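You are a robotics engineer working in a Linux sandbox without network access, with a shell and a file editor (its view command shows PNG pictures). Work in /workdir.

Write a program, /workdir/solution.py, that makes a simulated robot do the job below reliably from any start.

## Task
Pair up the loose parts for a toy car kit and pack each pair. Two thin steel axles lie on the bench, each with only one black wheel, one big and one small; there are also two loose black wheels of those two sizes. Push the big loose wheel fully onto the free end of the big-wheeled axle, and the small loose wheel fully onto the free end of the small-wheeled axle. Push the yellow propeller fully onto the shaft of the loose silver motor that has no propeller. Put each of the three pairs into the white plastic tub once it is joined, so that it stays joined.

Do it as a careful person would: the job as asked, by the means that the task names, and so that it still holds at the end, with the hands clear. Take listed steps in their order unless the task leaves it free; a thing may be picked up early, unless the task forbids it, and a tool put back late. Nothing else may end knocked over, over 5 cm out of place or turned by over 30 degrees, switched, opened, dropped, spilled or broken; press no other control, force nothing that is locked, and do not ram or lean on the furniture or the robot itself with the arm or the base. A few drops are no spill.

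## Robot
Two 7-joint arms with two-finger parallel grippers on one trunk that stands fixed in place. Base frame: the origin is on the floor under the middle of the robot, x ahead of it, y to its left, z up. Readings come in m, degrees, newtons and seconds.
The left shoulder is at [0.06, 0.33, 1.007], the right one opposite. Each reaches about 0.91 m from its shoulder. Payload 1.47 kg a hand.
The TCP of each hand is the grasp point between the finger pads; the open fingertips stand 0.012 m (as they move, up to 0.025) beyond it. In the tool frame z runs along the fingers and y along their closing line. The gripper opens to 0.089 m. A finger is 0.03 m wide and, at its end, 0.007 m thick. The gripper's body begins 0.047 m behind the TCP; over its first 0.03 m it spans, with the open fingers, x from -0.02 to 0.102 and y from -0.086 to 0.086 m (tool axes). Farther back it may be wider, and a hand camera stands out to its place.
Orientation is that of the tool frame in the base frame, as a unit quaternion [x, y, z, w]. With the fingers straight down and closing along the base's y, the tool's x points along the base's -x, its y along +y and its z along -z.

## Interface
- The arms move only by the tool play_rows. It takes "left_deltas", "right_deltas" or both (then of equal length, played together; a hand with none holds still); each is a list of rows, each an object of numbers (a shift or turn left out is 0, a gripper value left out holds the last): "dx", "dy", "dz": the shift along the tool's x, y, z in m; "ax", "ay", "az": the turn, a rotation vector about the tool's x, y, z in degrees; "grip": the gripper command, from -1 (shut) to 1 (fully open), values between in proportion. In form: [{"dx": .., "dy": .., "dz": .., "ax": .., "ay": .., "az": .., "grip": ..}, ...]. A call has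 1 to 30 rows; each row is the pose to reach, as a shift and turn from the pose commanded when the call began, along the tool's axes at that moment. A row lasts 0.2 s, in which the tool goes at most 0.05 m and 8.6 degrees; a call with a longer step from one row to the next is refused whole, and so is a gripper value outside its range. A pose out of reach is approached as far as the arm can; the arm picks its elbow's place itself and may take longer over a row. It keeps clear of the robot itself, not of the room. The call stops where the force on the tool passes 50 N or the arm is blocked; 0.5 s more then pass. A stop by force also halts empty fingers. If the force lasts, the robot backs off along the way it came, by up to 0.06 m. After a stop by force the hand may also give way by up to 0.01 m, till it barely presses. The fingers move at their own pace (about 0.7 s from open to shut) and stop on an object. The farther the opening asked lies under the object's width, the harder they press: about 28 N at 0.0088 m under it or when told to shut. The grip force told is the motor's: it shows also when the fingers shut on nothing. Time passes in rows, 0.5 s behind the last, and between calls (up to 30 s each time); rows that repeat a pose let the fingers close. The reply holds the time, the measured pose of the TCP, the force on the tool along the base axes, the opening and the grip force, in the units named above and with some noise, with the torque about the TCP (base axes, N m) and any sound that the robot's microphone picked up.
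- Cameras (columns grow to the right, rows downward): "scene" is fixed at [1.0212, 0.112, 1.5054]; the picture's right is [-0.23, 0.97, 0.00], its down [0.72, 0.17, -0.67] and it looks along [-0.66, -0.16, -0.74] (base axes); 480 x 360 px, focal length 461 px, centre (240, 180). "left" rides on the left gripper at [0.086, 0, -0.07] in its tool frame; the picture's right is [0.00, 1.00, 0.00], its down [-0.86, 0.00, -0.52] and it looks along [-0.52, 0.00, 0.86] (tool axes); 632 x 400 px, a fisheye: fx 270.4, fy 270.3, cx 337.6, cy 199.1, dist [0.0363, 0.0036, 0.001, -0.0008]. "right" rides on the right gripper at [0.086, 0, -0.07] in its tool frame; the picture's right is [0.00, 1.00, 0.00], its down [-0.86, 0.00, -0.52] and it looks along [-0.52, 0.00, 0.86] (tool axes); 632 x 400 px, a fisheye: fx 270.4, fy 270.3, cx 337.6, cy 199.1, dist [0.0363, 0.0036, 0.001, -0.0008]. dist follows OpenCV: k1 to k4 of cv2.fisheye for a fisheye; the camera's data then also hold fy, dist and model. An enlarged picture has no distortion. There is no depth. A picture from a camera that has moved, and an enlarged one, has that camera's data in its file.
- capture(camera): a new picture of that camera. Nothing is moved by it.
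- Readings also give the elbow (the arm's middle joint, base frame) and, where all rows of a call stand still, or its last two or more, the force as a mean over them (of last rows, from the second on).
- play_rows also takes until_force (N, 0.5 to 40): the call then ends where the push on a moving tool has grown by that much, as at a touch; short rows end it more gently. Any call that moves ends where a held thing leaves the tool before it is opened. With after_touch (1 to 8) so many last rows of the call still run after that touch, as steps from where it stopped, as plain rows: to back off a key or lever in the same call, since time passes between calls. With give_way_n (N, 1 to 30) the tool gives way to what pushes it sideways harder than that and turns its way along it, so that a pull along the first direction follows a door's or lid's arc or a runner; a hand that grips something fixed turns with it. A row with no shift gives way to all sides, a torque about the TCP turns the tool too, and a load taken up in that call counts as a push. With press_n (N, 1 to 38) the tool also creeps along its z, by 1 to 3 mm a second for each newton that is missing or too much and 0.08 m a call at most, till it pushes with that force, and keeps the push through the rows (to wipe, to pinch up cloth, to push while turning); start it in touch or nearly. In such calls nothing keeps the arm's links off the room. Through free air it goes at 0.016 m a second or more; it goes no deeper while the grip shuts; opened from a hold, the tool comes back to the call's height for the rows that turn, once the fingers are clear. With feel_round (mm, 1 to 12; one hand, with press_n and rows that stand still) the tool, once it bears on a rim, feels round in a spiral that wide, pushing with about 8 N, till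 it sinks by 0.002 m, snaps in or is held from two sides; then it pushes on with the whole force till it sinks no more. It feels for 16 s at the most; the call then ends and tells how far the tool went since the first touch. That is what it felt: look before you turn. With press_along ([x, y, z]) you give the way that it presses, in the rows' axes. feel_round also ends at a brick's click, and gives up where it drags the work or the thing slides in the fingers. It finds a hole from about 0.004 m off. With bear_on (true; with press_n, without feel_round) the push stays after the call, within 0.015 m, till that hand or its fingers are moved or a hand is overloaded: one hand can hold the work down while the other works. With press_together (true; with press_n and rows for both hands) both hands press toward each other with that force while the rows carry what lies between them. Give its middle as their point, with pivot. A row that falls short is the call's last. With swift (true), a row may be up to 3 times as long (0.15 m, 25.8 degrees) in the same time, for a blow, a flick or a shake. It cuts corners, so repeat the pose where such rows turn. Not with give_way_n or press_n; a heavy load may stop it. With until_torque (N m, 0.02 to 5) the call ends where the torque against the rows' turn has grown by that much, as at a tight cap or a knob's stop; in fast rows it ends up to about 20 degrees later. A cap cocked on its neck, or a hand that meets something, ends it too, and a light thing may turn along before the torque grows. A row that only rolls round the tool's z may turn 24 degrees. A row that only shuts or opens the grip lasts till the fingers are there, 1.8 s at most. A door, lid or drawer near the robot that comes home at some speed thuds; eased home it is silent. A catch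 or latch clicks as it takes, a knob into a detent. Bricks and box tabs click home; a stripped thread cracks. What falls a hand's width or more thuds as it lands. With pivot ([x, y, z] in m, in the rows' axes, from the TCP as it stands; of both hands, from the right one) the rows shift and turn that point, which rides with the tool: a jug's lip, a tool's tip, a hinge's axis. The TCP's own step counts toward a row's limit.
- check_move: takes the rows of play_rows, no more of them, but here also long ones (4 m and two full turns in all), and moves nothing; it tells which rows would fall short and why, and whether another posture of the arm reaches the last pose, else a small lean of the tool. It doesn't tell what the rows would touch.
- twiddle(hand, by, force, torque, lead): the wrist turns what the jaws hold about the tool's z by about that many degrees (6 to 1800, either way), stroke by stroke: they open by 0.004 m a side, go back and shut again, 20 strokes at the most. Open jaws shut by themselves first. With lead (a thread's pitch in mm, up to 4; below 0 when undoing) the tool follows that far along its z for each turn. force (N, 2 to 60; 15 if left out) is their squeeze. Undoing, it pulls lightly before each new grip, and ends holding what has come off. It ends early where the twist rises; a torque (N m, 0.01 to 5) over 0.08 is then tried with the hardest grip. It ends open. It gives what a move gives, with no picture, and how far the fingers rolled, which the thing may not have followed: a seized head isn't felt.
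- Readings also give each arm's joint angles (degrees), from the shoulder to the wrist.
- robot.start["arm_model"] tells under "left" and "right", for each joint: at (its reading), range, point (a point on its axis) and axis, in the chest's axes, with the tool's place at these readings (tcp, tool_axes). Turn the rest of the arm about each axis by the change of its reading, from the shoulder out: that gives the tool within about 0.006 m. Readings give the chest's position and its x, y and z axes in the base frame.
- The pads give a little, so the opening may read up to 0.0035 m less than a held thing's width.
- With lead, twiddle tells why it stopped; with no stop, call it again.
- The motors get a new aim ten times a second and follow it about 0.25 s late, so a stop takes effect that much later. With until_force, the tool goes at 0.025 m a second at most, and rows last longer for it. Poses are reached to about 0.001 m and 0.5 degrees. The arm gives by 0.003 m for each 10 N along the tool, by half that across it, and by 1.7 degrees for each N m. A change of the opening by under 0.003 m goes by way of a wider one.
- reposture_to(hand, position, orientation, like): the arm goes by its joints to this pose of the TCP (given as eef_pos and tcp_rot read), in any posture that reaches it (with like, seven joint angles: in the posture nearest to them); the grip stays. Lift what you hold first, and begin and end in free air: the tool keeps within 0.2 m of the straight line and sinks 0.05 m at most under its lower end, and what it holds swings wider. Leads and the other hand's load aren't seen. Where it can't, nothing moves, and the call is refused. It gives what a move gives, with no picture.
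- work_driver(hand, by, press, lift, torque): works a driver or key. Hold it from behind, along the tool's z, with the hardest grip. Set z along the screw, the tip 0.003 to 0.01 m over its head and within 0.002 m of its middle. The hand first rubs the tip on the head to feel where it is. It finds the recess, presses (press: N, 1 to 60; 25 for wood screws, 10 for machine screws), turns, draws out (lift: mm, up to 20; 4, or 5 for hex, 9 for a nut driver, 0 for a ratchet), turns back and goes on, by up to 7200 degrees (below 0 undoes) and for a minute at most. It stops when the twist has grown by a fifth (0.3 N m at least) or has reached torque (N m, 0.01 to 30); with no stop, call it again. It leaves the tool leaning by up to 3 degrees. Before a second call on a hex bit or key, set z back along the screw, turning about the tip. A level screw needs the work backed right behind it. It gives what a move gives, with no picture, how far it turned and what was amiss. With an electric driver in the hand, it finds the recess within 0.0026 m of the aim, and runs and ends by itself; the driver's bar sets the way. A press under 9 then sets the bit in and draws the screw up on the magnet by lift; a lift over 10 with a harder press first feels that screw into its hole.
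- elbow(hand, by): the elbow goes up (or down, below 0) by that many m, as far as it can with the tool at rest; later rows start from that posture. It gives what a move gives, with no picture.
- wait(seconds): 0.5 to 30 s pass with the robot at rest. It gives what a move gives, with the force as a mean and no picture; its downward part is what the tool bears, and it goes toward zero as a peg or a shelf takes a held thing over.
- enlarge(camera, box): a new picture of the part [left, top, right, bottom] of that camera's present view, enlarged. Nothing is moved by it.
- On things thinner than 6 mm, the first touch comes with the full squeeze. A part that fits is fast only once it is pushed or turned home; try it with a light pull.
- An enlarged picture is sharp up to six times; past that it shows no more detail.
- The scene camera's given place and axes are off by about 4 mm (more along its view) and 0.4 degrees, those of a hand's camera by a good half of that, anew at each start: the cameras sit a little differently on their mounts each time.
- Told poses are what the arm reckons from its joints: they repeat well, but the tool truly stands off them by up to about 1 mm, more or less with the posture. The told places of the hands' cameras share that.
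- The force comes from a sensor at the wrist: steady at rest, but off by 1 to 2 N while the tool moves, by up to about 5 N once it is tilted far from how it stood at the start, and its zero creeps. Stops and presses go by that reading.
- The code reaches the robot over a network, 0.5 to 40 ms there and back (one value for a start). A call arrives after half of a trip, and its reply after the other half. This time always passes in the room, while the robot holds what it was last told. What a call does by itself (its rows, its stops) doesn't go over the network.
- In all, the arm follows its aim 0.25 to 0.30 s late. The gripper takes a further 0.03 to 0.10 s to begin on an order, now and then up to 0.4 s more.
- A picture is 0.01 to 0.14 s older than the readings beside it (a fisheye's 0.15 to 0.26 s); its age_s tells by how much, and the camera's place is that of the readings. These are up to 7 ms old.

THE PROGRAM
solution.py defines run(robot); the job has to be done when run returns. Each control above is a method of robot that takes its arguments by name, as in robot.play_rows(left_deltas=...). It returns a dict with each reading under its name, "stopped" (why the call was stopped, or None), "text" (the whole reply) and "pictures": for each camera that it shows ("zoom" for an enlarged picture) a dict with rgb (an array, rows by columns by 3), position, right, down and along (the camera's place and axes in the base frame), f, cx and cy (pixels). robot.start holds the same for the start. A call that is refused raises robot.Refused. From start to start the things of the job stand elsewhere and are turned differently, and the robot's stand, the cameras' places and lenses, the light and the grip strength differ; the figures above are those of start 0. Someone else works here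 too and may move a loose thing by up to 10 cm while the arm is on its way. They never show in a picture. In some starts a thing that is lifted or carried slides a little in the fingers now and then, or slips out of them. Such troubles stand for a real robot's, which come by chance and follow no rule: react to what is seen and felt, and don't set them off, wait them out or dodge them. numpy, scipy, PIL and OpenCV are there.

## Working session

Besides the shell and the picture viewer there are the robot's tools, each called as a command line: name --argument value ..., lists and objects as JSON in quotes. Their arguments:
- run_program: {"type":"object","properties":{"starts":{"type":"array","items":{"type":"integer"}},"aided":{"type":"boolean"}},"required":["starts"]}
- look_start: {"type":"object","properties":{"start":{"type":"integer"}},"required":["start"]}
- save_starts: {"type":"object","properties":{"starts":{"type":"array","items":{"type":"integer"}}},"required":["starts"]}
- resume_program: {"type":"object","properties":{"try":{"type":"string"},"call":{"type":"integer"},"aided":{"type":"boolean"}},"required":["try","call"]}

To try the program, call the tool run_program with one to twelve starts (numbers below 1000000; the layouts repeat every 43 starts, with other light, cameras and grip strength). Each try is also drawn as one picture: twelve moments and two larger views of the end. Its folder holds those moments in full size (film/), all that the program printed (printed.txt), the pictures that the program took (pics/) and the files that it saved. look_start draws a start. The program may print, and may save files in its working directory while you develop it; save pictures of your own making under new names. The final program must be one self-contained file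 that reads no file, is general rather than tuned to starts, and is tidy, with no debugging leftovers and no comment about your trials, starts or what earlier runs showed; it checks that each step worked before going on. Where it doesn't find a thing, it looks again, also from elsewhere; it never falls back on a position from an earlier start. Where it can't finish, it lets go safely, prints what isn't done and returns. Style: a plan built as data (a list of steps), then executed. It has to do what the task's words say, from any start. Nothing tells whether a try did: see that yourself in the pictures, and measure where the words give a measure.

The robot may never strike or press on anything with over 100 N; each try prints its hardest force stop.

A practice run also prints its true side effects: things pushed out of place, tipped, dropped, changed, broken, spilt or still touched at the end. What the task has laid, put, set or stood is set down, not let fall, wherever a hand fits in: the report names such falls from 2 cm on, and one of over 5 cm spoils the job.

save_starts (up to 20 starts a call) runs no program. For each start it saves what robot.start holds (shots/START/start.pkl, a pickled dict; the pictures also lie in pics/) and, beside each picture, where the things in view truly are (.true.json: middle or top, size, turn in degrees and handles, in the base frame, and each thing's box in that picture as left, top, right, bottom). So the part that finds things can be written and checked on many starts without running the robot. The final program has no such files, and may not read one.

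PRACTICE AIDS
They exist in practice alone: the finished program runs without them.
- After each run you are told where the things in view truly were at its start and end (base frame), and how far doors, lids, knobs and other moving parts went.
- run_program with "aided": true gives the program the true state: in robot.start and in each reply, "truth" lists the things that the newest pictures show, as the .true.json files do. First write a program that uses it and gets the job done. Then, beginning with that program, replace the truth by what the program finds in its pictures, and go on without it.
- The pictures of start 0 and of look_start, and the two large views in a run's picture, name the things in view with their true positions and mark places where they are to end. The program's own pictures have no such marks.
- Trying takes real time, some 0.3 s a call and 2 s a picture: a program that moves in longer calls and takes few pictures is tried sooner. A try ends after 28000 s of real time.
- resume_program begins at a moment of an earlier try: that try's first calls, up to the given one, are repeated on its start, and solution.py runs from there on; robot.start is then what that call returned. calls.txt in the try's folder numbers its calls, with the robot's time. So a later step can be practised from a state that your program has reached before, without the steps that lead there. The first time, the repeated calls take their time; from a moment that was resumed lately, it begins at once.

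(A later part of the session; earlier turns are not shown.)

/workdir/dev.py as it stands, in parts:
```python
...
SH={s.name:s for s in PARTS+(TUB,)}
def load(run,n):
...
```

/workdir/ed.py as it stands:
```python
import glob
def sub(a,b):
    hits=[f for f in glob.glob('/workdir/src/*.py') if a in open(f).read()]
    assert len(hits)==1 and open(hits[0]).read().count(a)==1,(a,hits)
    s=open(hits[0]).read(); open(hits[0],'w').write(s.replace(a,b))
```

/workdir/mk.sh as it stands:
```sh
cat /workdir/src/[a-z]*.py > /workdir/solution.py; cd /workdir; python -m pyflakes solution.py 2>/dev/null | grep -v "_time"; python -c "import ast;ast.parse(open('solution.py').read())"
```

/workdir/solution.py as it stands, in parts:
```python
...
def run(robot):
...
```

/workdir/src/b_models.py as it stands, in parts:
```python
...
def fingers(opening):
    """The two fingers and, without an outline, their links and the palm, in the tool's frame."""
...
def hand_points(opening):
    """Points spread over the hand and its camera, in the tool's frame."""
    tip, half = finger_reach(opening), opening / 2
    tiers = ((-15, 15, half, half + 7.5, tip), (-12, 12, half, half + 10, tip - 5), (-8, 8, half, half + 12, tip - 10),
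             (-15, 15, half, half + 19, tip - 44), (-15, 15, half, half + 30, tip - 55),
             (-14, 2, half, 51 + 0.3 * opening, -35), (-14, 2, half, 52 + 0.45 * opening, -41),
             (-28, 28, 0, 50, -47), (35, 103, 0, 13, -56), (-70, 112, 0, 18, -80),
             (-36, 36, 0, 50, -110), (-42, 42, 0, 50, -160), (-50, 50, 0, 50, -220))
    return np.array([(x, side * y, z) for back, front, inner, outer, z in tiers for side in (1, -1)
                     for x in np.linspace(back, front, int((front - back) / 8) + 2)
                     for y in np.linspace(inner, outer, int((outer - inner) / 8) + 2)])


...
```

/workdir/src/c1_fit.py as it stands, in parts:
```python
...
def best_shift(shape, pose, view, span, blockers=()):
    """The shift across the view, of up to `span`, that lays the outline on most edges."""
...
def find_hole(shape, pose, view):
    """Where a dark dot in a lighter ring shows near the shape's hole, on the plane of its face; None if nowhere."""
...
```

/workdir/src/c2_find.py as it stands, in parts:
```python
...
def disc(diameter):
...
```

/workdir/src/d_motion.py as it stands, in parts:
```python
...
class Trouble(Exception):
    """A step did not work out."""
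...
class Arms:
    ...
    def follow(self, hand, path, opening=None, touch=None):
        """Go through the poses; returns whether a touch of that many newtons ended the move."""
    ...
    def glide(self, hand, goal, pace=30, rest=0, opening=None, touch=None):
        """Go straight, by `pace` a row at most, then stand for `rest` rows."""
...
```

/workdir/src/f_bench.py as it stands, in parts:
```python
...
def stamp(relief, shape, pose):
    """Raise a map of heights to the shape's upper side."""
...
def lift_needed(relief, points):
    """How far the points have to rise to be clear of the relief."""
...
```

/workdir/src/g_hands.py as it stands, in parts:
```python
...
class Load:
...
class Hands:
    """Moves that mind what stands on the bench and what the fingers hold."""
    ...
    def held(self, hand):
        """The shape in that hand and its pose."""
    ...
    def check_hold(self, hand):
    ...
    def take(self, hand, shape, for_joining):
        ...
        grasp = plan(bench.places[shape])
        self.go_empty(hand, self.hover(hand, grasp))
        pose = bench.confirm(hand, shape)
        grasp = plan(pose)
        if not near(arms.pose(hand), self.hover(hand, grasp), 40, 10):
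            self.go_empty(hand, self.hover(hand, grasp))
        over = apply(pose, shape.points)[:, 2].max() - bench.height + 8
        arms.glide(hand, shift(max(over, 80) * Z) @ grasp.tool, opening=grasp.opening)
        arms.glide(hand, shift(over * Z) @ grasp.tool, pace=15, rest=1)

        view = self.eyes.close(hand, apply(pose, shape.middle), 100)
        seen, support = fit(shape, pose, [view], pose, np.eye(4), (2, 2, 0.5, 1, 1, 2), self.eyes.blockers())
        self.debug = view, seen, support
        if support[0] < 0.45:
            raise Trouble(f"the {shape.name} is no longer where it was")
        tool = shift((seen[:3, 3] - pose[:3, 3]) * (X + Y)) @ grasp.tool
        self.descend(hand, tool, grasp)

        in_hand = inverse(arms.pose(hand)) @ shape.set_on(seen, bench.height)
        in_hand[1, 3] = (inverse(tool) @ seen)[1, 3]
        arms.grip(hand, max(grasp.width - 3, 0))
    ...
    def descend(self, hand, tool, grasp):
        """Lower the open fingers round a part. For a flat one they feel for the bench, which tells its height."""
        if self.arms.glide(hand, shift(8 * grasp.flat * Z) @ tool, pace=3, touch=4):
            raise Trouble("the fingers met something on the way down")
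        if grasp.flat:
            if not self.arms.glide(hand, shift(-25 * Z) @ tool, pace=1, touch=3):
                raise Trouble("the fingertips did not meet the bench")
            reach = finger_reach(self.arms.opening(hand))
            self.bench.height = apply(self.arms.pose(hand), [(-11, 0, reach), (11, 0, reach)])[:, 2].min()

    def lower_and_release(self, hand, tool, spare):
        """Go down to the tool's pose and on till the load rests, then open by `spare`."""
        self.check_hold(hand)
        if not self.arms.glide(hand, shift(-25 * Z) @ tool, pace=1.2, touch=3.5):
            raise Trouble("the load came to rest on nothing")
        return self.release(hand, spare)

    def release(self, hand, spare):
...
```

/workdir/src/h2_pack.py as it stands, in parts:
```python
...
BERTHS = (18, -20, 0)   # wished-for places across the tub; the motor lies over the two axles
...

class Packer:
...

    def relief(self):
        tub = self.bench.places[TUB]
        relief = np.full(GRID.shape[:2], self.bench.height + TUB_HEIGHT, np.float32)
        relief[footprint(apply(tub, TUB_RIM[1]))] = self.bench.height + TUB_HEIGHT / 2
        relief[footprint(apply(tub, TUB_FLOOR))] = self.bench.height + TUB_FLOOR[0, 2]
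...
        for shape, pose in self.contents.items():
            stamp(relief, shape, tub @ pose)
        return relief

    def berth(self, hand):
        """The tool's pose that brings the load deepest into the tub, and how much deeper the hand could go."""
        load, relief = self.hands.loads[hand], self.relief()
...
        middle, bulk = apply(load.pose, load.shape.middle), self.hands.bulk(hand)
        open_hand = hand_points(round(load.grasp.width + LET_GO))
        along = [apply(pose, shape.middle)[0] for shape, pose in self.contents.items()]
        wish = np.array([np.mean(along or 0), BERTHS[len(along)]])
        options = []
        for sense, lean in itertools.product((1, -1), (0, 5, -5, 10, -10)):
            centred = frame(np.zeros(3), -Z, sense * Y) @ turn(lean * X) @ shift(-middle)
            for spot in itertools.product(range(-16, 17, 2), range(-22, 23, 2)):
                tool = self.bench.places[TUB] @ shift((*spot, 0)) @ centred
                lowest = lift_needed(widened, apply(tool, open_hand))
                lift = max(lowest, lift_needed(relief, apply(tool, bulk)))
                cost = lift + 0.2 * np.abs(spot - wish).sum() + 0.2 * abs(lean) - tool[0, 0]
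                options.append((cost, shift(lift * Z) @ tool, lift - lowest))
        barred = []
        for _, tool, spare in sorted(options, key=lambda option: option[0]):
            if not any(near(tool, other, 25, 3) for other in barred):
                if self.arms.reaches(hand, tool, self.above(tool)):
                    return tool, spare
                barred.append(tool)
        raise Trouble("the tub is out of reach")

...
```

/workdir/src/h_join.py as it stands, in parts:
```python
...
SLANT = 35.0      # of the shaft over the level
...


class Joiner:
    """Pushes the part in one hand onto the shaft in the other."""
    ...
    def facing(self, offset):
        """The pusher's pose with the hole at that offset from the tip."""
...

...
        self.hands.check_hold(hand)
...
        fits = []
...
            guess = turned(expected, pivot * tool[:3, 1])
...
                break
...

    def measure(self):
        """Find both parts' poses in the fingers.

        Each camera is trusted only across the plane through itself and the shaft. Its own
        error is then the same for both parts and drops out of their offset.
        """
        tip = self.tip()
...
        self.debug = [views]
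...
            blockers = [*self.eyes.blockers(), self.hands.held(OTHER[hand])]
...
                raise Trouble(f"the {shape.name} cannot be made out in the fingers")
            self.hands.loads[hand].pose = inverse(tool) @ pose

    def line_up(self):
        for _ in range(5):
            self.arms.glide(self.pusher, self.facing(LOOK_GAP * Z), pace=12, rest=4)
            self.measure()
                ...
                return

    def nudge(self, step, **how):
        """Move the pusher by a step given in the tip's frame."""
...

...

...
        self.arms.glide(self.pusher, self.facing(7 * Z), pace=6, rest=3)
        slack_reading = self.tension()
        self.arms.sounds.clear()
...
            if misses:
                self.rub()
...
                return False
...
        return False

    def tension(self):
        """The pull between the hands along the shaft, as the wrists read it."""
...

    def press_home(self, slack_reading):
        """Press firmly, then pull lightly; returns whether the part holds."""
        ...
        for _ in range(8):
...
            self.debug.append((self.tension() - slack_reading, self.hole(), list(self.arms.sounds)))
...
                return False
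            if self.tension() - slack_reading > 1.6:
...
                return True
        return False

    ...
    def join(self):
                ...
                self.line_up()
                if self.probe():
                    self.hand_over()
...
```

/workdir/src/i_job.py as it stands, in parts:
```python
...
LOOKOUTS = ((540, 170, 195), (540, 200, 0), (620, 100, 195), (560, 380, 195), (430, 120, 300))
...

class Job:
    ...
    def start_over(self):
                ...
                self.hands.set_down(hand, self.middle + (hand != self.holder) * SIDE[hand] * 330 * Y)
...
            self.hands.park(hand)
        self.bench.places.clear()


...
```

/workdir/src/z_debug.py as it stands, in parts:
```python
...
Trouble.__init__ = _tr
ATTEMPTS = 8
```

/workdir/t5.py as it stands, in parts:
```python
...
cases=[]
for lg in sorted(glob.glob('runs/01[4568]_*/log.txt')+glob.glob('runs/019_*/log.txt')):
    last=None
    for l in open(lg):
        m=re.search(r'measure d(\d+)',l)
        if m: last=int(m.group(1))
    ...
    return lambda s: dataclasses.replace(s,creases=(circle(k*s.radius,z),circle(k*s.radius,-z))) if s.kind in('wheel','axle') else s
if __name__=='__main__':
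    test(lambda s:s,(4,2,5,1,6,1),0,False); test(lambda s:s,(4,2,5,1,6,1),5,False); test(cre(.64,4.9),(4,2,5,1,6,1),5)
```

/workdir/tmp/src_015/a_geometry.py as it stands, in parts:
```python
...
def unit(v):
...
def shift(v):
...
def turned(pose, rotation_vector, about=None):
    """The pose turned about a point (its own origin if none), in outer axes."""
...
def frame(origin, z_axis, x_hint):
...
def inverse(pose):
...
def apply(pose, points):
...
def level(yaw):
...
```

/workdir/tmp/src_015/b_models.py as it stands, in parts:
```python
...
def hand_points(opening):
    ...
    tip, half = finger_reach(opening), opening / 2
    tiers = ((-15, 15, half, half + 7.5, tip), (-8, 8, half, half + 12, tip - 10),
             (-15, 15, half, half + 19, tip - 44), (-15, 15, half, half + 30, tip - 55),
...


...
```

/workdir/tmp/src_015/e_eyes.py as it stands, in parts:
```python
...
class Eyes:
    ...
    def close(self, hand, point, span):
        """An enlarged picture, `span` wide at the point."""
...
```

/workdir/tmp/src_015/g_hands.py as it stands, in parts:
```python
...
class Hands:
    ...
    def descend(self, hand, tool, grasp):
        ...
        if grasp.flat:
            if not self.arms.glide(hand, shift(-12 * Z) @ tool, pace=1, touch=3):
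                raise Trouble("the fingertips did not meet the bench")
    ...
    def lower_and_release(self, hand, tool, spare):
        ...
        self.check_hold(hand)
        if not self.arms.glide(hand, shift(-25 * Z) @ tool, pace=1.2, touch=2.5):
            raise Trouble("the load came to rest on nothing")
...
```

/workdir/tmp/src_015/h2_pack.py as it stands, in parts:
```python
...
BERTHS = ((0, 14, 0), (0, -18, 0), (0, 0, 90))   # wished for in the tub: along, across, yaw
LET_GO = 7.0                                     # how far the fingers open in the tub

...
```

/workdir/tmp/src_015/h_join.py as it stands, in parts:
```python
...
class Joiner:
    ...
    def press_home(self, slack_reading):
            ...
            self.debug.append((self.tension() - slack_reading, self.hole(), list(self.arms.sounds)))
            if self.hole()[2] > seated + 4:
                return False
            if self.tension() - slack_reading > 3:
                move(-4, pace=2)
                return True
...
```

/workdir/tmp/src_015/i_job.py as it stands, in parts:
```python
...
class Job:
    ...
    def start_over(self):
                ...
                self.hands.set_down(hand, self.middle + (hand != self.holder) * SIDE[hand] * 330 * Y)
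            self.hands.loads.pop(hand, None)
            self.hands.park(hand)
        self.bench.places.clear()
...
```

```bash
cd /workdir && python - <<'E'
from ed import sub
import re
# packing
sub('LET_GO = 7.0            # how far the fingers open in the tub','LET_GO = 4.0            # how far the fingers open in the tub; much wider, they would wedge between two wheels')
sub('''(-15, 15, half, half + 7.5, tip), (-8, 8, half, half + 12, tip - 10),''','''(-15, 15, half, half + 7.5, tip), (-12, 12, half, half + 10, tip - 5), (-8, 8, half, half + 12, tip - 10),''')
sub('''    def relief(self, margin, contents=()):
        tub = self.bench.places[TUB]''','''    def relief(self):
        tub = self.bench.places[TUB]''')
sub('''        relief = cv2.dilate(relief, disc(2 * margin))
        for shape in contents:
            stamp(relief, shape, tub @ self.contents[shape])''','''        relief = cv2.dilate(relief, disc(6))
        for shape, pose in self.contents.items():
            stamp(relief, shape, tub @ pose)''')
sub('''        load, walls, filled = self.hands.loads[hand], self.relief(6), self.relief(3, self.contents)
''','''        load, relief = self.hands.loads[hand], self.relief()
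        widened = cv2.dilate(relief, disc(6))
''')
sub("lift_needed(walls, apply(tool, open_hand))","lift_needed(widened, apply(tool, open_hand))")
sub("lift_needed(filled, apply(tool, bulk))","lift_needed(relief, apply(tool, bulk))")
# take: look again when the bench turns out to be elsewhere
sub('''        arms.glide(hand, shift(over * Z) @ grasp.tool, pace=15, rest=1)

        view = self.eyes.close(hand, apply(pose, shape.middle), 100)
        seen, support = fit(shape, pose, [view], pose, np.eye(4), (2, 2, 0.5, 1, 1, 2), self.eyes.blockers())
''','''        arms.glide(hand, shift(over * Z) @ grasp.tool, pace=15, rest=1)

        view = self.eyes.close(hand, apply(pose, shape.middle), 100)
        seen, support = fit(shape, pose, [view], pose, np.eye(4), (2, 2, 0.5, 1, 1, 2), self.eyes.blockers())
''')
sub("shift(-12 * Z) @ tool, pace=1, touch=3)","shift(-25 * Z) @ tool, pace=1, touch=3)")
sub("shift(-25 * Z) @ tool, pace=1.2, touch=2.5)","shift(-25 * Z) @ tool, pace=1.2, touch=3.5)")
sub('''            self.hands.loads.pop(hand, None)
''','''            if hand in self.hands.loads:
                self.hands.release(hand, 12)
''')
sub("ATTEMPTS = 8","ATTEMPTS = 12")
s=open('src/h_join.py').read()
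s=re.sub(r"ROUNDS, PROBES = .*\nSPOTS.*\n", '''ROUNDS, PROBES = 5, 4   # looks, and pushes after each look
RUB = 2.6         # half a stroke of the hand while the hole is felt for; the arms give, so the part moves less
''', s)
a=s.index("    def probe("); b=s.index("    def tension(")
s=s[:a]+'''    def rub(self):
        """Stroke the part lightly to and fro over the shaft's tip, in a star, so that the tip drops into the hole."""
        centre = -self.hole() * (X + Y)
        corners = [np.zeros(3), *(centre + RUB * level(k * 1080 / 7) - 0.2 * k * Z for k in range(7))]
        steps = [a + (b - a) * t / 3 for a, b in itertools.pairwise(corners) for t in (1, 2, 3)] + [centre - 1.4 * Z]
        axes, start = self.tip()[:3, :3], self.arms.pose(self.pusher)
        self.arms.follow(self.pusher, [shift(axes @ step) @ start for step in steps])

    def probe(self):
        """Push lightly, feeling for the hole after each miss; returns whether the part is on."""
        self.arms.glide(self.pusher, self.facing(7 * Z), pace=6, rest=3)
        slack_reading = self.tension()
        self.arms.sounds.clear()
        for misses in range(PROBES):
            if misses:
                self.rub()
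            if not self.nudge(-24 * Z, pace=1.1, touch=3.5):
                return False
            if "snap" in str(self.arms.sounds) or self.hole()[2] < 2 - HOLE_DEPTH:
                return self.press_home(slack_reading)
        return False

'''+s[b:]
s=s.replace("self.nudge(np.clip(4 + slack_reading - self.tension(), 1.5, 6) * Z, pace=2, rest=3)","self.nudge(np.clip(2 + slack_reading - self.tension(), 1.2, 4) * Z, pace=1, rest=3)")
s=s.replace("if self.hole()[2] > seated + 4:","if self.hole()[2] > seated + 3:")
s=s.replace('''slack_reading > 3:
                self.nudge(-4 * Z, pace=2)''','''slack_reading > 1.6:
                self.nudge(-2.5 * Z, pace=2)''')
s=s.replace('''        belief = np.exp(-np.linalg.norm(SPOTS, axis=2) / 0.35)
''','').replace("self.probe(belief)","self.probe()").replace('''                belief **= 0.7
''','')
a=s.index("    def measure("); b=s.index("    def line_up(")
s=s[:a]+'''    def roughly(self, hand, view):
        """Where the hand's own camera sees its load, which may have slid and turned in the fingers."""
        self.hands.check_hold(hand)
        tool, (shape, expected), blockers = self.arms.pose(hand), self.hands.held(hand), self.eyes.blockers()
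        fits = []
        for pivot in (0, 8, -8, 18, -18):
            guess = turned(expected, pivot * tool[:3, 1])
            guess = shift(best_shift(shape, guess, view, 14, blockers)) @ guess
            fits.append(fit(shape, guess, [view], expected, tool, PLAY, blockers))
            if fits[-1][1][0] > 0.72:
                break
        return max(fits, key=lambda result: result[1][0])[0]

    def measure(self):
        """Find both parts' poses in the fingers.

        Each camera is trusted only across the plane through itself and the shaft. Its own
        error is then the same for both parts and drops out of their offset.
        """
        tip = self.tip()
        views = [self.eyes.close(hand, apply(tip, 4 * Z), 92) for hand in (self.holder, self.pusher)]
        rays = unit([view.eye - tip[:3, 3] for view in views])
        across = unit(np.cross(rays, tip[:3, 2]))
        slack = [np.eye(3) - 0.99 * np.outer(a, a) + 2 * np.outer(ray, ray) for a, ray in zip(across, rays)]
        self.debug = [views]
        for hand, own in ((self.pusher, views[1]), (self.holder, views[0])):
            tool, (shape, expected), pose = self.arms.pose(hand), self.hands.held(hand), self.roughly(hand, own)
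            blockers = [*self.eyes.blockers(), self.hands.held(OTHER[hand])]
            starts = [best_shift(shape, pose, view, 2 if view is own else 8, blockers) for view in views]
            hole = find_hole(shape, pose, views[0]) if hand == self.pusher else None
            if hole is not None:
                starts[0] = hole - apply(pose, shape.mouth * Z)
            pose, support = fit(shape, pose, views, expected, tool, PLAY, blockers, slack, starts)
            self.debug.append((hand, shape, pose, support, None if hole is None else round((hole - apply(pose, 5 * Z)) @ across[0], 2), inverse(tool) @ expected, inverse(tool) @ pose))
            if min(support) < 0.4:
                raise Trouble(f"the {shape.name} cannot be made out in the fingers")
            self.hands.loads[hand].pose = inverse(tool) @ pose

'''+s[b:]
s=s.replace("ROUNDS, PROBES","PLAY = (4, 2, 5, 1, 6, 1)   # how far a part may be off in the fingers, along and about the tool's axes\nROUNDS, PROBES",1)
open('src/h_join.py','w').write(s)
s=open('src/z_debug.py').read().replace("ATTEMPTS = 6","ATTEMPTS = 8")
open('src/z_debug.py','w').write(s)
E
cat > t6.py <<'E'
from dev import *
import types
def replay(run,n,first=None):
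    d=load(run,n); b=load(run,first or n)['before']; NS=types.SimpleNamespace
    if len(b)<2: return
    arms=NS(pose=lambda h:d['tools'][h][1].copy(),opening=lambda h:d['tools'][h][0])
    eyes=NS(close=lambda h,p,s:d['views'][h=='left'],blockers=lambda:d['bl'])
    hands=Hands(arms,eyes,None); hands.check_hold=lambda h:None
    for h in HANDS: hands.loads[h]=Load(SH[b[h][0]],b[h][1],None)
    j=Joiner(hands,None,'right'); t=time.time()
    try: j.measure()
    except Trouble as e: print(e)
    old=apply(inverse(frame(apply(d['items'][1][1],d['items'][1][0].mouth*Z),d['items'][1][1][:3,2],X))@d['items'][0][1],5*Z)
    print(run[4:],n,b['left'][0][:4],'d',j.hole()-old,*[f'| {x[3]} {x[4]} {x[6][:3,3].round(1)}' for x in j.debug[1:]],j.debug[1][6][:2,2],round(time.time()-t,1))
    return j
if __name__=='__main__':
    for lg in sorted(glob.glob('runs/'+sys.argv[1]+'/log.txt')):
        L=open(lg).read().split('\n')
        for a,b in zip(L,L[1:]):
            if '] meet' in a and 'measure d' in b: replay(lg.split('/')[1],int(b.split('measure d')[1][:3]))
E
python t6.py '019_start1[1-5]' | sed 's/  */ /g; s/\[ /[/g; s/None//'
```

```text
start11 13 big d [-0.01 0.01 -0.03] | [0.72 0.86] 0.14 [1.1 1. 19.6] | [0.95 0.84]  [1. -0.2 24.7] [0.02 0.01] 0.4
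the small-wheeled axle cannot be made out in the fingers
start11 23 smal d [0.58 -2.06 2.7 ] | [0.49 0.84] -1.27 [-0.4 1.1 18.5] | [0.88 0.15]  [-6.2 -4.8 37.5] [0.03 0.02] 0.3
start11 49 prop d [0.06 0.01 -0.05] | [0.61 0.79] 0.37 [-6.9 -1.2 13.6] | [0.84 0.9 ]  [-1. -0.3 11.9] [0. -0.03] 0.4
the big-wheeled axle cannot be made out in the fingers
start12 18 big d [2.1 -2.06 -1.89] | [0.79 0.83] 0.13 [-0.8 2.8 21.5] | [0.93 0.12]  [-5.1 -4.3 33.1] [0. 0.01] 0.3
start12 27 smal d [4.88 2.11 8.44] | [0.44 0.84] -1.42 [2.8 2.8 14.9] | [0.98 0.84]  [1.5 2.1 27.2] [0.01 0.02] 0.3
start12 39 prop d [-0. -0.01 0.02] | [0.69 0.76] 0.29 [-10.4 0.5 16. ] | [0.91 0.89]  [2.2 0.1 10.3] [-0.01 -0.01] 0.4
start13 13 big d [-0.01 0.01 -0.01] | [0.74 0.84] 0.03 [1.1 1. 19.7] | [1. 0.83]  [0.5 -0. 27.1] [0. 0.01] 0.3
start13 21 smal d [0. -0. -0.] | [0.81 0.83] 0.06 [-1.2 1. 20.5] | [1. 0.87]  [0.1 -0.5 27.8] [0.01 0.02] 0.3
start13 33 prop d [-0. 0. 0.01] | [0.74 0.79] 0.22 [-8.3 -0.7 14.7] | [0.93 0.83]  [1. -0. 11.3] [-0.01 0.01] 0.5
start14 13 big d [-0.08 0.02 0.26] | [0.79 0.82] 0.18 [-1.9 0.9 20. ] | [0.98 0.84]  [0.2 1.6 24.9] [0. 0.01] 0.3
start14 22 smal d [-6.08 -2.46 2.82] | [0.82 0.83] 0.27 [-3.9 0.9 16.2] | [0.98 0.81]  [0.5 1.3 25.4] [0.01 0.01] 0.3
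start14 43 smal d [0.01 -0. -0.51] | [0.82 0.81] 0.27 [-4.1 0.8 17.9] | [0.97 0.82]  [-0.1 1. 27.3] [0.01 0.01] 0.3
start14 55 prop d [-0.01 0.01 -0.06] | [0.69 0.76] -0.09 [-5.4 -1. 17.2] | [0.92 0.87]  [0.1 0.3 12.8] [0.1 -0. ] 0.4
start15 13 big d [-0.01 0.02 0. ] | [0.76 0.84] -0.04 [0. -0.9 18. ] | [0.96 0.84]  [-1.5 -0.2 28. ] [-0.01 0.01] 0.3
start15 21 smal d [0. 0. 0.01] | [0.85 0.83] 0.15 [-0.8 -0.4 17.8] | [0.95 0.88]  [-0.9 -1.1 26.7] [0.01 0.01] 0.3
start15 36 smal d [-0.02 -0. 0.02] | [0.82 0.84] 0.15 [-0.3 -0.6 17.5] | [0.95 0.88]  [-0.6 -1.2 26.5] [0. 0.] 0.3
start15 72 prop d [-0.07 -0.83 0.43] | [0.6 0.8] 0.18 [-5.8 -3.5 10.9] | [0.93 0.85]  [-1.1 -0.8 12.8] [0. -0.06] 0.4
```

```bash
cd /workdir && python - <<'E'
s=open('src/h_join.py').read()
a=s.index("    def roughly("); b=s.index("    def line_up(")
s=s[:a]+'''    def measure(self):
        """Find both parts' poses in the fingers, where they may have slid and turned.

        Each camera is trusted only across the plane through itself and the shaft. Its own
        error is then the same for both parts and drops out of their offset.
        """
        tip = self.tip()
        views = [self.eyes.close(hand, apply(tip, 4 * Z), 92) for hand in (self.holder, self.pusher)]
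        rays = unit([view.eye - tip[:3, 3] for view in views])
        across = unit(np.cross(rays, tip[:3, 2]))
        slack = [np.eye(3) - 0.99 * np.outer(a, a) + 2 * np.outer(ray, ray) for a, ray in zip(across, rays)]
        self.debug = [views]
        for hand in (self.pusher, self.holder):
            self.hands.check_hold(hand)
            tool, (shape, expected) = self.arms.pose(hand), self.hands.held(hand)
            blockers = [*self.eyes.blockers(), self.hands.held(OTHER[hand])]
            fits = []
            for pivot, lead in itertools.product((0, 8, -8, 18, -18), (None, *views)):
                guess = turned(expected, pivot * tool[:3, 1])
                if lead:
                    guess = shift(best_shift(shape, guess, lead, 14, blockers)) @ guess
                    guess, _ = fit(shape, guess, [lead], expected, tool, PLAY, blockers)
                starts = [best_shift(shape, guess, view, 4 if lead else 8, blockers) for view in views]
                fits.append(fit(shape, guess, views, expected, tool, PLAY, blockers, slack, starts))
                if min(fits[-1][1]) > 0.67:
                    break
            pose, support = max(fits, key=lambda result: np.prod(result[1]))
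            self.debug.append((hand, shape, pose, support, len(fits), inverse(tool) @ expected, inverse(tool) @ pose))
            if min(support) < 0.45:
                raise Trouble(f"the {shape.name} cannot be made out in the fingers")
            self.hands.loads[hand].pose = inverse(tool) @ pose

'''+s[b:]
open('src/h_join.py','w').write(s)
E
python t6.py '019_start*' | sed 's/  */ /g; s/\[ /[/g; s/None//' | awk '!/d \[-?0\.(0[0-9]?)? -?0\.(0[0-9]?)? /'; sh mk.sh
```

```text
start14 22 smal d [-6.2 -2.44 3.22] | [0.82 0.83] 15 [-3.9 0.9 16.2] | [0.98 0.85] 1 [0.4 1.7 25.4] [0.01 0.01] 1.6
```

run_program --starts '[3,15,16,17,18,19]' --aided true

```text
start 3: the program ran to its end; ended at 354 s after 233 calls; force stops 0; side effects: none; picture: runs/021_start3/film.png
truly, at the start (base frame, m): big wheel set middle [0.648, 0.15, 0.798], turned -90.0 degrees; tub for flat batteries middle [0.723, -0.225, 0.815], turned 76.0 degrees; small wheel set middle [0.697, -0.05, 0.794], turned -90.0 degrees; can motor middle [0.687, 0.27, 0.794], turned -90.0 degrees; big pull-off wheel middle [0.59, 0.03, 0.785], turned -90.0 degrees
truly, at the end (base frame, m): big wheel set middle [0.708, -0.218, 0.8], turned -9.0 degrees; tub for flat batteries middle [0.723, -0.224, 0.815], turned 76.0 degrees; small wheel set middle [0.743, -0.222, 0.796], turned -14.0 degrees; can motor middle [0.727, -0.216, 0.812], turned -107.0 degrees; yellow propeller middle [0.702, -0.208, 0.819], turned -115.0 degrees; big pull-off wheel middle [0.713, -0.184, 0.8], turned -9.0 degrees; small pull-off wheel middle [0.751, -0.188, 0.796], turned -14.0 degrees
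truly, parts that move: red switch rocker turns from -12 (shut) to 12 (open) degrees: -12 at the start, -12 to -12 on the way, -12 at the end; battery test key slides from 0 (shut) to 3 (open) mm: -0 at the start, -0 to -0 on the way, -0 at the end; kitchen scale tare button slides from 0 (shut) to 2 (open) mm: -0 at the start, -0 to -0 on the way, -0 at the end; front car wheels turns from 0 (shut) to 360 (open) degrees: -0.1 at the start, -0.1 to -0.1 on the way, -0.1 at the end; rear car wheels turns from 0 (shut) to 360 (open) degrees: -0.1 at the start, -0.1 to -0.1 on the way, -0.1 at the end; wired switch rocker turns from -12 (shut) to 12 (open) degrees: -12 at the start, -12 to -12 on the way, -12 at the end; pink car propeller turns from 0 (shut) to 360 (open) degrees: -0 at the start, -0 to -0 on the way, -0 at the end; vice screw bar turns from 0 (shut) to 200 (open) degrees: 0 at the start, 0 to 0 on the way, 0 at the end
packed the big wheel pair
packed the small wheel pair
packed the motor with propeller

start 15: the program ran to its end; ended at 349 s after 236 calls; force stops 0; side effects: none; picture: runs/021_start15/film.png
truly, at the start (base frame, m): big wheel set middle [0.548, 0.15, 0.798], turned -90.0 degrees; tub for flat batteries middle [0.569, -0.236, 0.815], turned -147.0 degrees; small wheel set middle [0.598, -0.05, 0.794], turned -90.0 degrees; can motor middle [0.587, 0.27, 0.794], turned -90.0 degrees; small pull-off wheel middle [0.49, 0.25, 0.785], turned -90.0 degrees; big pull-off wheel middle [0.49, 0.03, 0.785], turned -90.0 degrees; yellow propeller middle [0.632, 0.055, 0.785], turned -90.0 degrees
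truly, at the end (base frame, m): big wheel set middle [0.566, -0.226, 0.8], turned -58.0 degrees; tub for flat batteries middle [0.569, -0.236, 0.815], turned -147.0 degrees; small wheel set middle [0.589, -0.249, 0.796], turned -57.0 degrees; can motor middle [0.583, -0.241, 0.812], turned -142.0 degrees; yellow propeller middle [0.571, -0.217, 0.812], turned -125.0 degrees; big pull-off wheel middle [0.595, -0.207, 0.8], turned -58.0 degrees; small pull-off wheel middle [0.618, -0.23, 0.796], turned -57.0 degrees; kitchen scale tare button middle [0.729, -0.24, 0.799], slid to -0.0 (shut 0.0, open 0.002); fan car middle [0.774, 0.417, 0.82], turned -139.0 degrees; vice screw bar middle [0.765, -0.6, 1.006], turned to 0.0 degrees (shut 0.0, open 200.0); rear car wheels middle [0.784, 0.411, 0.798], turned to -0.1 degrees (shut 0.0, open 360.0); pink car propeller middle [0.81, 0.391, 0.831], turned to -0.0 degrees (shut 0.0, open 360.0)
truly, parts that move: battery test key slides from 0 (shut) to 3 (open) mm: -0 at the start, -0 to -0 on the way, -0 at the end; pink car propeller turns from 0 (shut) to 360 (open) degrees: -0 at the start, -0 to -0 on the way, -0 at the end; rear car wheels turns from 0 (shut) to 360 (open) degrees: -0.1 at the start, -0.1 to -0.1 on the way, -0.1 at the end; front car wheels turns from 0 (shut) to 360 (open) degrees: -0.1 at the start, -0.1 to -0.1 on the way, -0.1 at the end; red switch rocker turns from -12 (shut) to 12 (open) degrees: -12 at the start, -12 to -12 on the way, -12 at the end; tester needle turns from 0 (shut) to 80 (open) degrees: 0 at the start, 0 to 0 on the way, 0 at the end; kitchen scale tare button slides from 0 (shut) to 2 (open) mm: -0 at the start, -0 to -0 on the way, -0 at the end; vice screw bar turns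 from 0 (shut) to 200 (open) degrees: 0 at the start, 0 to 0 on the way, 0 at the end
packed the big wheel pair
packed the small wheel pair
packed the motor with propeller

start 16: the program ran to its end; ended at 349 s after 228 calls; force stops 0; side effects: none; picture: runs/021_start16/film.png
truly, at the start (base frame, m): big wheel set middle [0.598, 0.15, 0.798], turned -90.0 degrees; tub for flat batteries middle [0.615, -0.246, 0.815], turned 138.0 degrees; small wheel set middle [0.647, -0.05, 0.794], turned -90.0 degrees; can motor middle [0.637, 0.27, 0.794], turned -90.0 degrees; small pull-off wheel middle [0.54, 0.25, 0.785], turned -90.0 degrees; big pull-off wheel middle [0.54, 0.03, 0.785], turned -90.0 degrees; yellow propeller middle [0.682, 0.055, 0.785], turned -90.0 degrees
truly, at the end (base frame, m): big wheel set middle [0.624, -0.229, 0.8], turned 45.0 degrees; tub for flat batteries middle [0.615, -0.246, 0.815], turned 138.0 degrees; small wheel set middle [0.604, -0.255, 0.796], turned 44.0 degrees; can motor middle [0.614, -0.234, 0.815], turned -42.0 degrees; yellow propeller middle [0.593, -0.25, 0.811], turned -43.0 degrees; small pull-off wheel middle [0.58, -0.23, 0.796], turned 44.0 degrees; big pull-off wheel middle [0.6, -0.204, 0.8], turned 45.0 degrees
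truly, parts that move: red switch rocker turns from -12 (shut) to 12 (open) degrees: -12 at the start, -12 to -12 on the way, -12 at the end; battery test key slides from 0 (shut) to 3 (open) mm: -0 at the start, -0 to -0 on the way, -0 at the end; pink car propeller turns from 0 (shut) to 360 (open) degrees: -0 at the start, -0 to -0 on the way, -0 at the end; front car wheels turns from 0 (shut) to 360 (open) degrees: -0.1 at the start, -0.1 to -0.1 on the way, -0.1 at the end; rear car wheels turns from 0 (shut) to 360 (open) degrees: -0.1 at the start, -0.1 to -0.1 on the way, -0.1 at the end; tester needle turns from 0 (shut) to 80 (open) degrees: 0 at the start, 0 to 0 on the way, 0 at the end; kitchen scale tare button slides from 0 (shut) to 2 (open) mm: -0 at the start, -0 to -0 on the way, -0 at the end; wired switch rocker turns from -12 (shut) to 12 (open) degrees: -12 at the start, -12 to -12 on the way, -12 at the end
packed the big wheel pair
packed the small wheel pair
packed the motor with propeller

start 17: the program ran to its end; ended at 342 s after 228 calls; force stops 0; side effects: none; picture: runs/021_start17/film.png
truly, at the start (base frame, m): big wheel set middle [0.598, 0.1, 0.798], turned -90.0 degrees; tub for flat batteries middle [0.552, -0.259, 0.815], turned -121.0 degrees; small wheel set middle [0.647, -0.1, 0.794], turned -90.0 degrees; can motor middle [0.637, 0.22, 0.794], turned -90.0 degrees; big pull-off wheel middle [0.54, -0.02, 0.785], turned -90.0 degrees; small pull-off wheel middle [0.54, 0.2, 0.785], turned -90.0 degrees; yellow propeller middle [0.682, 0.005, 0.785], turned -90.0 degrees
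truly, at the end (base frame, m): big wheel set middle [0.539, -0.248, 0.8], turned -25.0 degrees; tub for flat batteries middle [0.552, -0.259, 0.815], turned -121.0 degrees; small wheel set middle [0.57, -0.265, 0.796], turned -29.0 degrees; can motor middle [0.556, -0.251, 0.813], turned -124.0 degrees; yellow propeller middle [0.537, -0.233, 0.811], turned -118.0 degrees; big pull-off wheel middle [0.554, -0.216, 0.8], turned -25.0 degrees; small pull-off wheel middle [0.587, -0.235, 0.796], turned -29.0 degrees; kitchen scale tare button middle [0.779, -0.29, 0.799], slid to -0.0 (shut 0.0, open 0.002); battery clip middle [0.803, 0.399, 0.806], turned -139.0 degrees
truly, parts that move: pink car propeller turns from 0 (shut) to 360 (open) degrees: -0 at the start, -0 to -0 on the way, -0 at the end; front car wheels turns from 0 (shut) to 360 (open) degrees: -0.1 at the start, -0.1 to -0.1 on the way, -0.1 at the end; rear car wheels turns from 0 (shut) to 360 (open) degrees: -0.1 at the start, -0.1 to -0.1 on the way, -0.1 at the end; battery test key slides from 0 (shut) to 3 (open) mm: -0 at the start, -0 to -0 on the way, -0 at the end; tester needle turns from 0 (shut) to 80 (open) degrees: 0 at the start, 0 to 0 on the way, 0 at the end; red switch rocker turns from -12 (shut) to 12 (open) degrees: -12 at the start, -12 to -12 on the way, -12 at the end; kitchen scale tare button slides from 0 (shut) to 2 (open) mm: -0 at the start, -0 to -0 on the way, -0 at the end; wired switch rocker turns from -12 (shut) to 12 (open) degrees: -12 at the start, -12 to -12 on the way, -12 at the end
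packed the big wheel pair
packed the small wheel pair
packed the motor with propeller

start 18: the program ran to its end; ended at 2004 s after 1701 calls; force stops 0; side effects: none; picture: runs/021_start18/film.png
truly, at the start (base frame, m): big wheel set middle [0.648, 0.1, 0.798], turned -90.0 degrees; tub for flat batteries middle [0.696, -0.215, 0.815], turned -110.0 degrees; small wheel set middle [0.698, -0.1, 0.794], turned -90.0 degrees; can motor middle [0.687, 0.22, 0.794], turned -90.0 degrees; small pull-off wheel middle [0.59, 0.2, 0.785], turned -90.0 degrees; big pull-off wheel middle [0.59, -0.02, 0.785], turned -90.0 degrees
truly, at the end (base frame, m): big wheel set middle [0.648, 0.1, 0.798], turned -90.0 degrees; tub for flat batteries middle [0.696, -0.215, 0.815], turned -110.0 degrees; small wheel set middle [0.698, -0.1, 0.794], turned -90.0 degrees; can motor middle [0.687, 0.22, 0.794], turned -90.0 degrees; small pull-off wheel middle [0.59, 0.2, 0.785], turned -90.0 degrees; big pull-off wheel middle [0.59, -0.02, 0.785], turned -90.0 degrees; kitchen scale tare button middle [0.829, -0.29, 0.799], slid to -0.0 (shut 0.0, open 0.002)
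truly, parts that move: front car wheels turns from 0 (shut) to 360 (open) degrees: -0.1 at the start, -0.1 to -0.1 on the way, -0.1 at the end; rear car wheels turns from 0 (shut) to 360 (open) degrees: -0.1 at the start, -0.1 to -0.1 on the way, -0.1 at the end; pink car propeller turns from 0 (shut) to 360 (open) degrees: -0 at the start, -0 to -0 on the way, -0 at the end; red switch rocker turns from -12 (shut) to 12 (open) degrees: -12 at the start, -12 to -12 on the way, -12 at the end; kitchen scale tare button slides from 0 (shut) to 2 (open) mm: -0 at the start, -0 to -0 on the way, -0 at the end
big wheel pair: not found: tub, big loose wheel, big-wheeled axle
big wheel pair: not found: tub, big loose wheel, big-wheeled axle
big wheel pair: not found: tub, big loose wheel, big-wheeled axle
big wheel pair: not found: tub, big loose wheel, big-wheeled axle
big wheel pair: not found: tub, big loose wheel, big-wheeled axle
big wheel pair: not found: tub, big loose wheel, big-wheeled axle
big wheel pair: not found: tub, big loose wheel, big-wheeled axle
big wheel pair: not found: tub, big loose wheel, big-wheeled axle
NOT DONE: the big wheel pair (not found: tub, big loose wheel, big-wheeled axle)
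small wheel pair: not found: tub, small loose wheel, small-wheeled axle
small wheel pair: not found: tub, small loose wheel, small-wheeled axle
small wheel pair: not found: tub, small loose wheel, small-wheeled axle
small wheel pair: not found: tub, small loose wheel, small-wheeled axle
small wheel pair: not found: tub, small loose wheel, small-wheeled axle
small wheel pair: not found: tub, small loose wheel, small-wheeled axle
small wheel pair: not found: tub, small loose wheel, small-wheeled axle
small wheel pair: not found: tub, small loose wheel, small-wheeled axle
NOT DONE: the small wheel pair (not found: tub, small loose wheel, small-wheeled axle)
motor with propeller: not found: tub, propeller, motor
motor with propeller: not found: tub, propeller, motor
motor with propeller: not found: tub, propeller, motor
motor with propeller: not found: tub, propeller, motor
motor with propeller: not found: tub, propeller, motor
motor with propeller: not found: tub, propeller, motor
motor with propeller: not found: tub, propeller, motor
motor with propeller: not found: tub, propeller, motor
NOT DONE: the motor with propeller (not found: tub, propeller, motor)

start 19: the program ran to its end; ended at 370 s after 235 calls; force stops 0; side effects: none; picture: runs/021_start19/film.png
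truly, at the start (base frame, m): big wheel set middle [0.598, 0.05, 0.798], turned -90.0 degrees; tub for flat batteries middle [0.659, -0.322, 0.815], turned -6.0 degrees; small wheel set middle [0.647, -0.15, 0.794], turned -90.0 degrees; can motor middle [0.637, 0.17, 0.794], turned -90.0 degrees; small pull-off wheel middle [0.54, 0.15, 0.785], turned -90.0 degrees; big pull-off wheel middle [0.54, -0.07, 0.785], turned -90.0 degrees; yellow propeller middle [0.682, -0.045, 0.785], turned -90.0 degrees
truly, at the end (base frame, m): big wheel set middle [0.655, -0.3, 0.8], turned 84.0 degrees; tub for flat batteries middle [0.659, -0.322, 0.815], turned -6.0 degrees; small wheel set middle [0.66, -0.337, 0.796], turned 77.0 degrees; can motor middle [0.653, -0.319, 0.814], turned -6.0 degrees; small pull-off wheel middle [0.626, -0.329, 0.796], turned 77.0 degrees; big pull-off wheel middle [0.621, -0.297, 0.8], turned 84.0 degrees; yellow propeller middle [0.65, -0.344, 0.819], turned -3.0 degrees; kitchen scale tare button middle [0.779, -0.34, 0.799], slid to -0.0 (shut 0.0, open 0.002); battery clip middle [0.803, 0.349, 0.806], turned -139.0 degrees
truly, parts that move: red switch rocker turns from -12 (shut) to 12 (open) degrees: -12 at the start, -12 to -12 on the way, -12 at the end; front car wheels turns from 0 (shut) to 360 (open) degrees: -0.1 at the start, -0.1 to -0.1 on the way, -0.1 at the end; pink car propeller turns from 0 (shut) to 360 (open) degrees: -0 at the start, -0 to -0 on the way, -0 at the end; rear car wheels turns from 0 (shut) to 360 (open) degrees: -0.1 at the start, -0.1 to -0.1 on the way, -0.1 at the end; battery test key slides from 0 (shut) to 3 (open) mm: -0 at the start, -0 to -0 on the way, -0 at the end; kitchen scale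 tare button slides from 0 (shut) to 2 (open) mm: -0 at the start, -0 to -0 on the way, -0 at the end; tester needle turns from 0 (shut) to 80 (open) degrees: 0 at the start, 0 to 0 on the way, 0 at the end; wired switch rocker turns from -12 (shut) to 12 (open) degrees: -12 at the start, -12 to -12 on the way, -12 at the end
packed the big wheel pair
packed the small wheel pair
packed the motor with propeller
```

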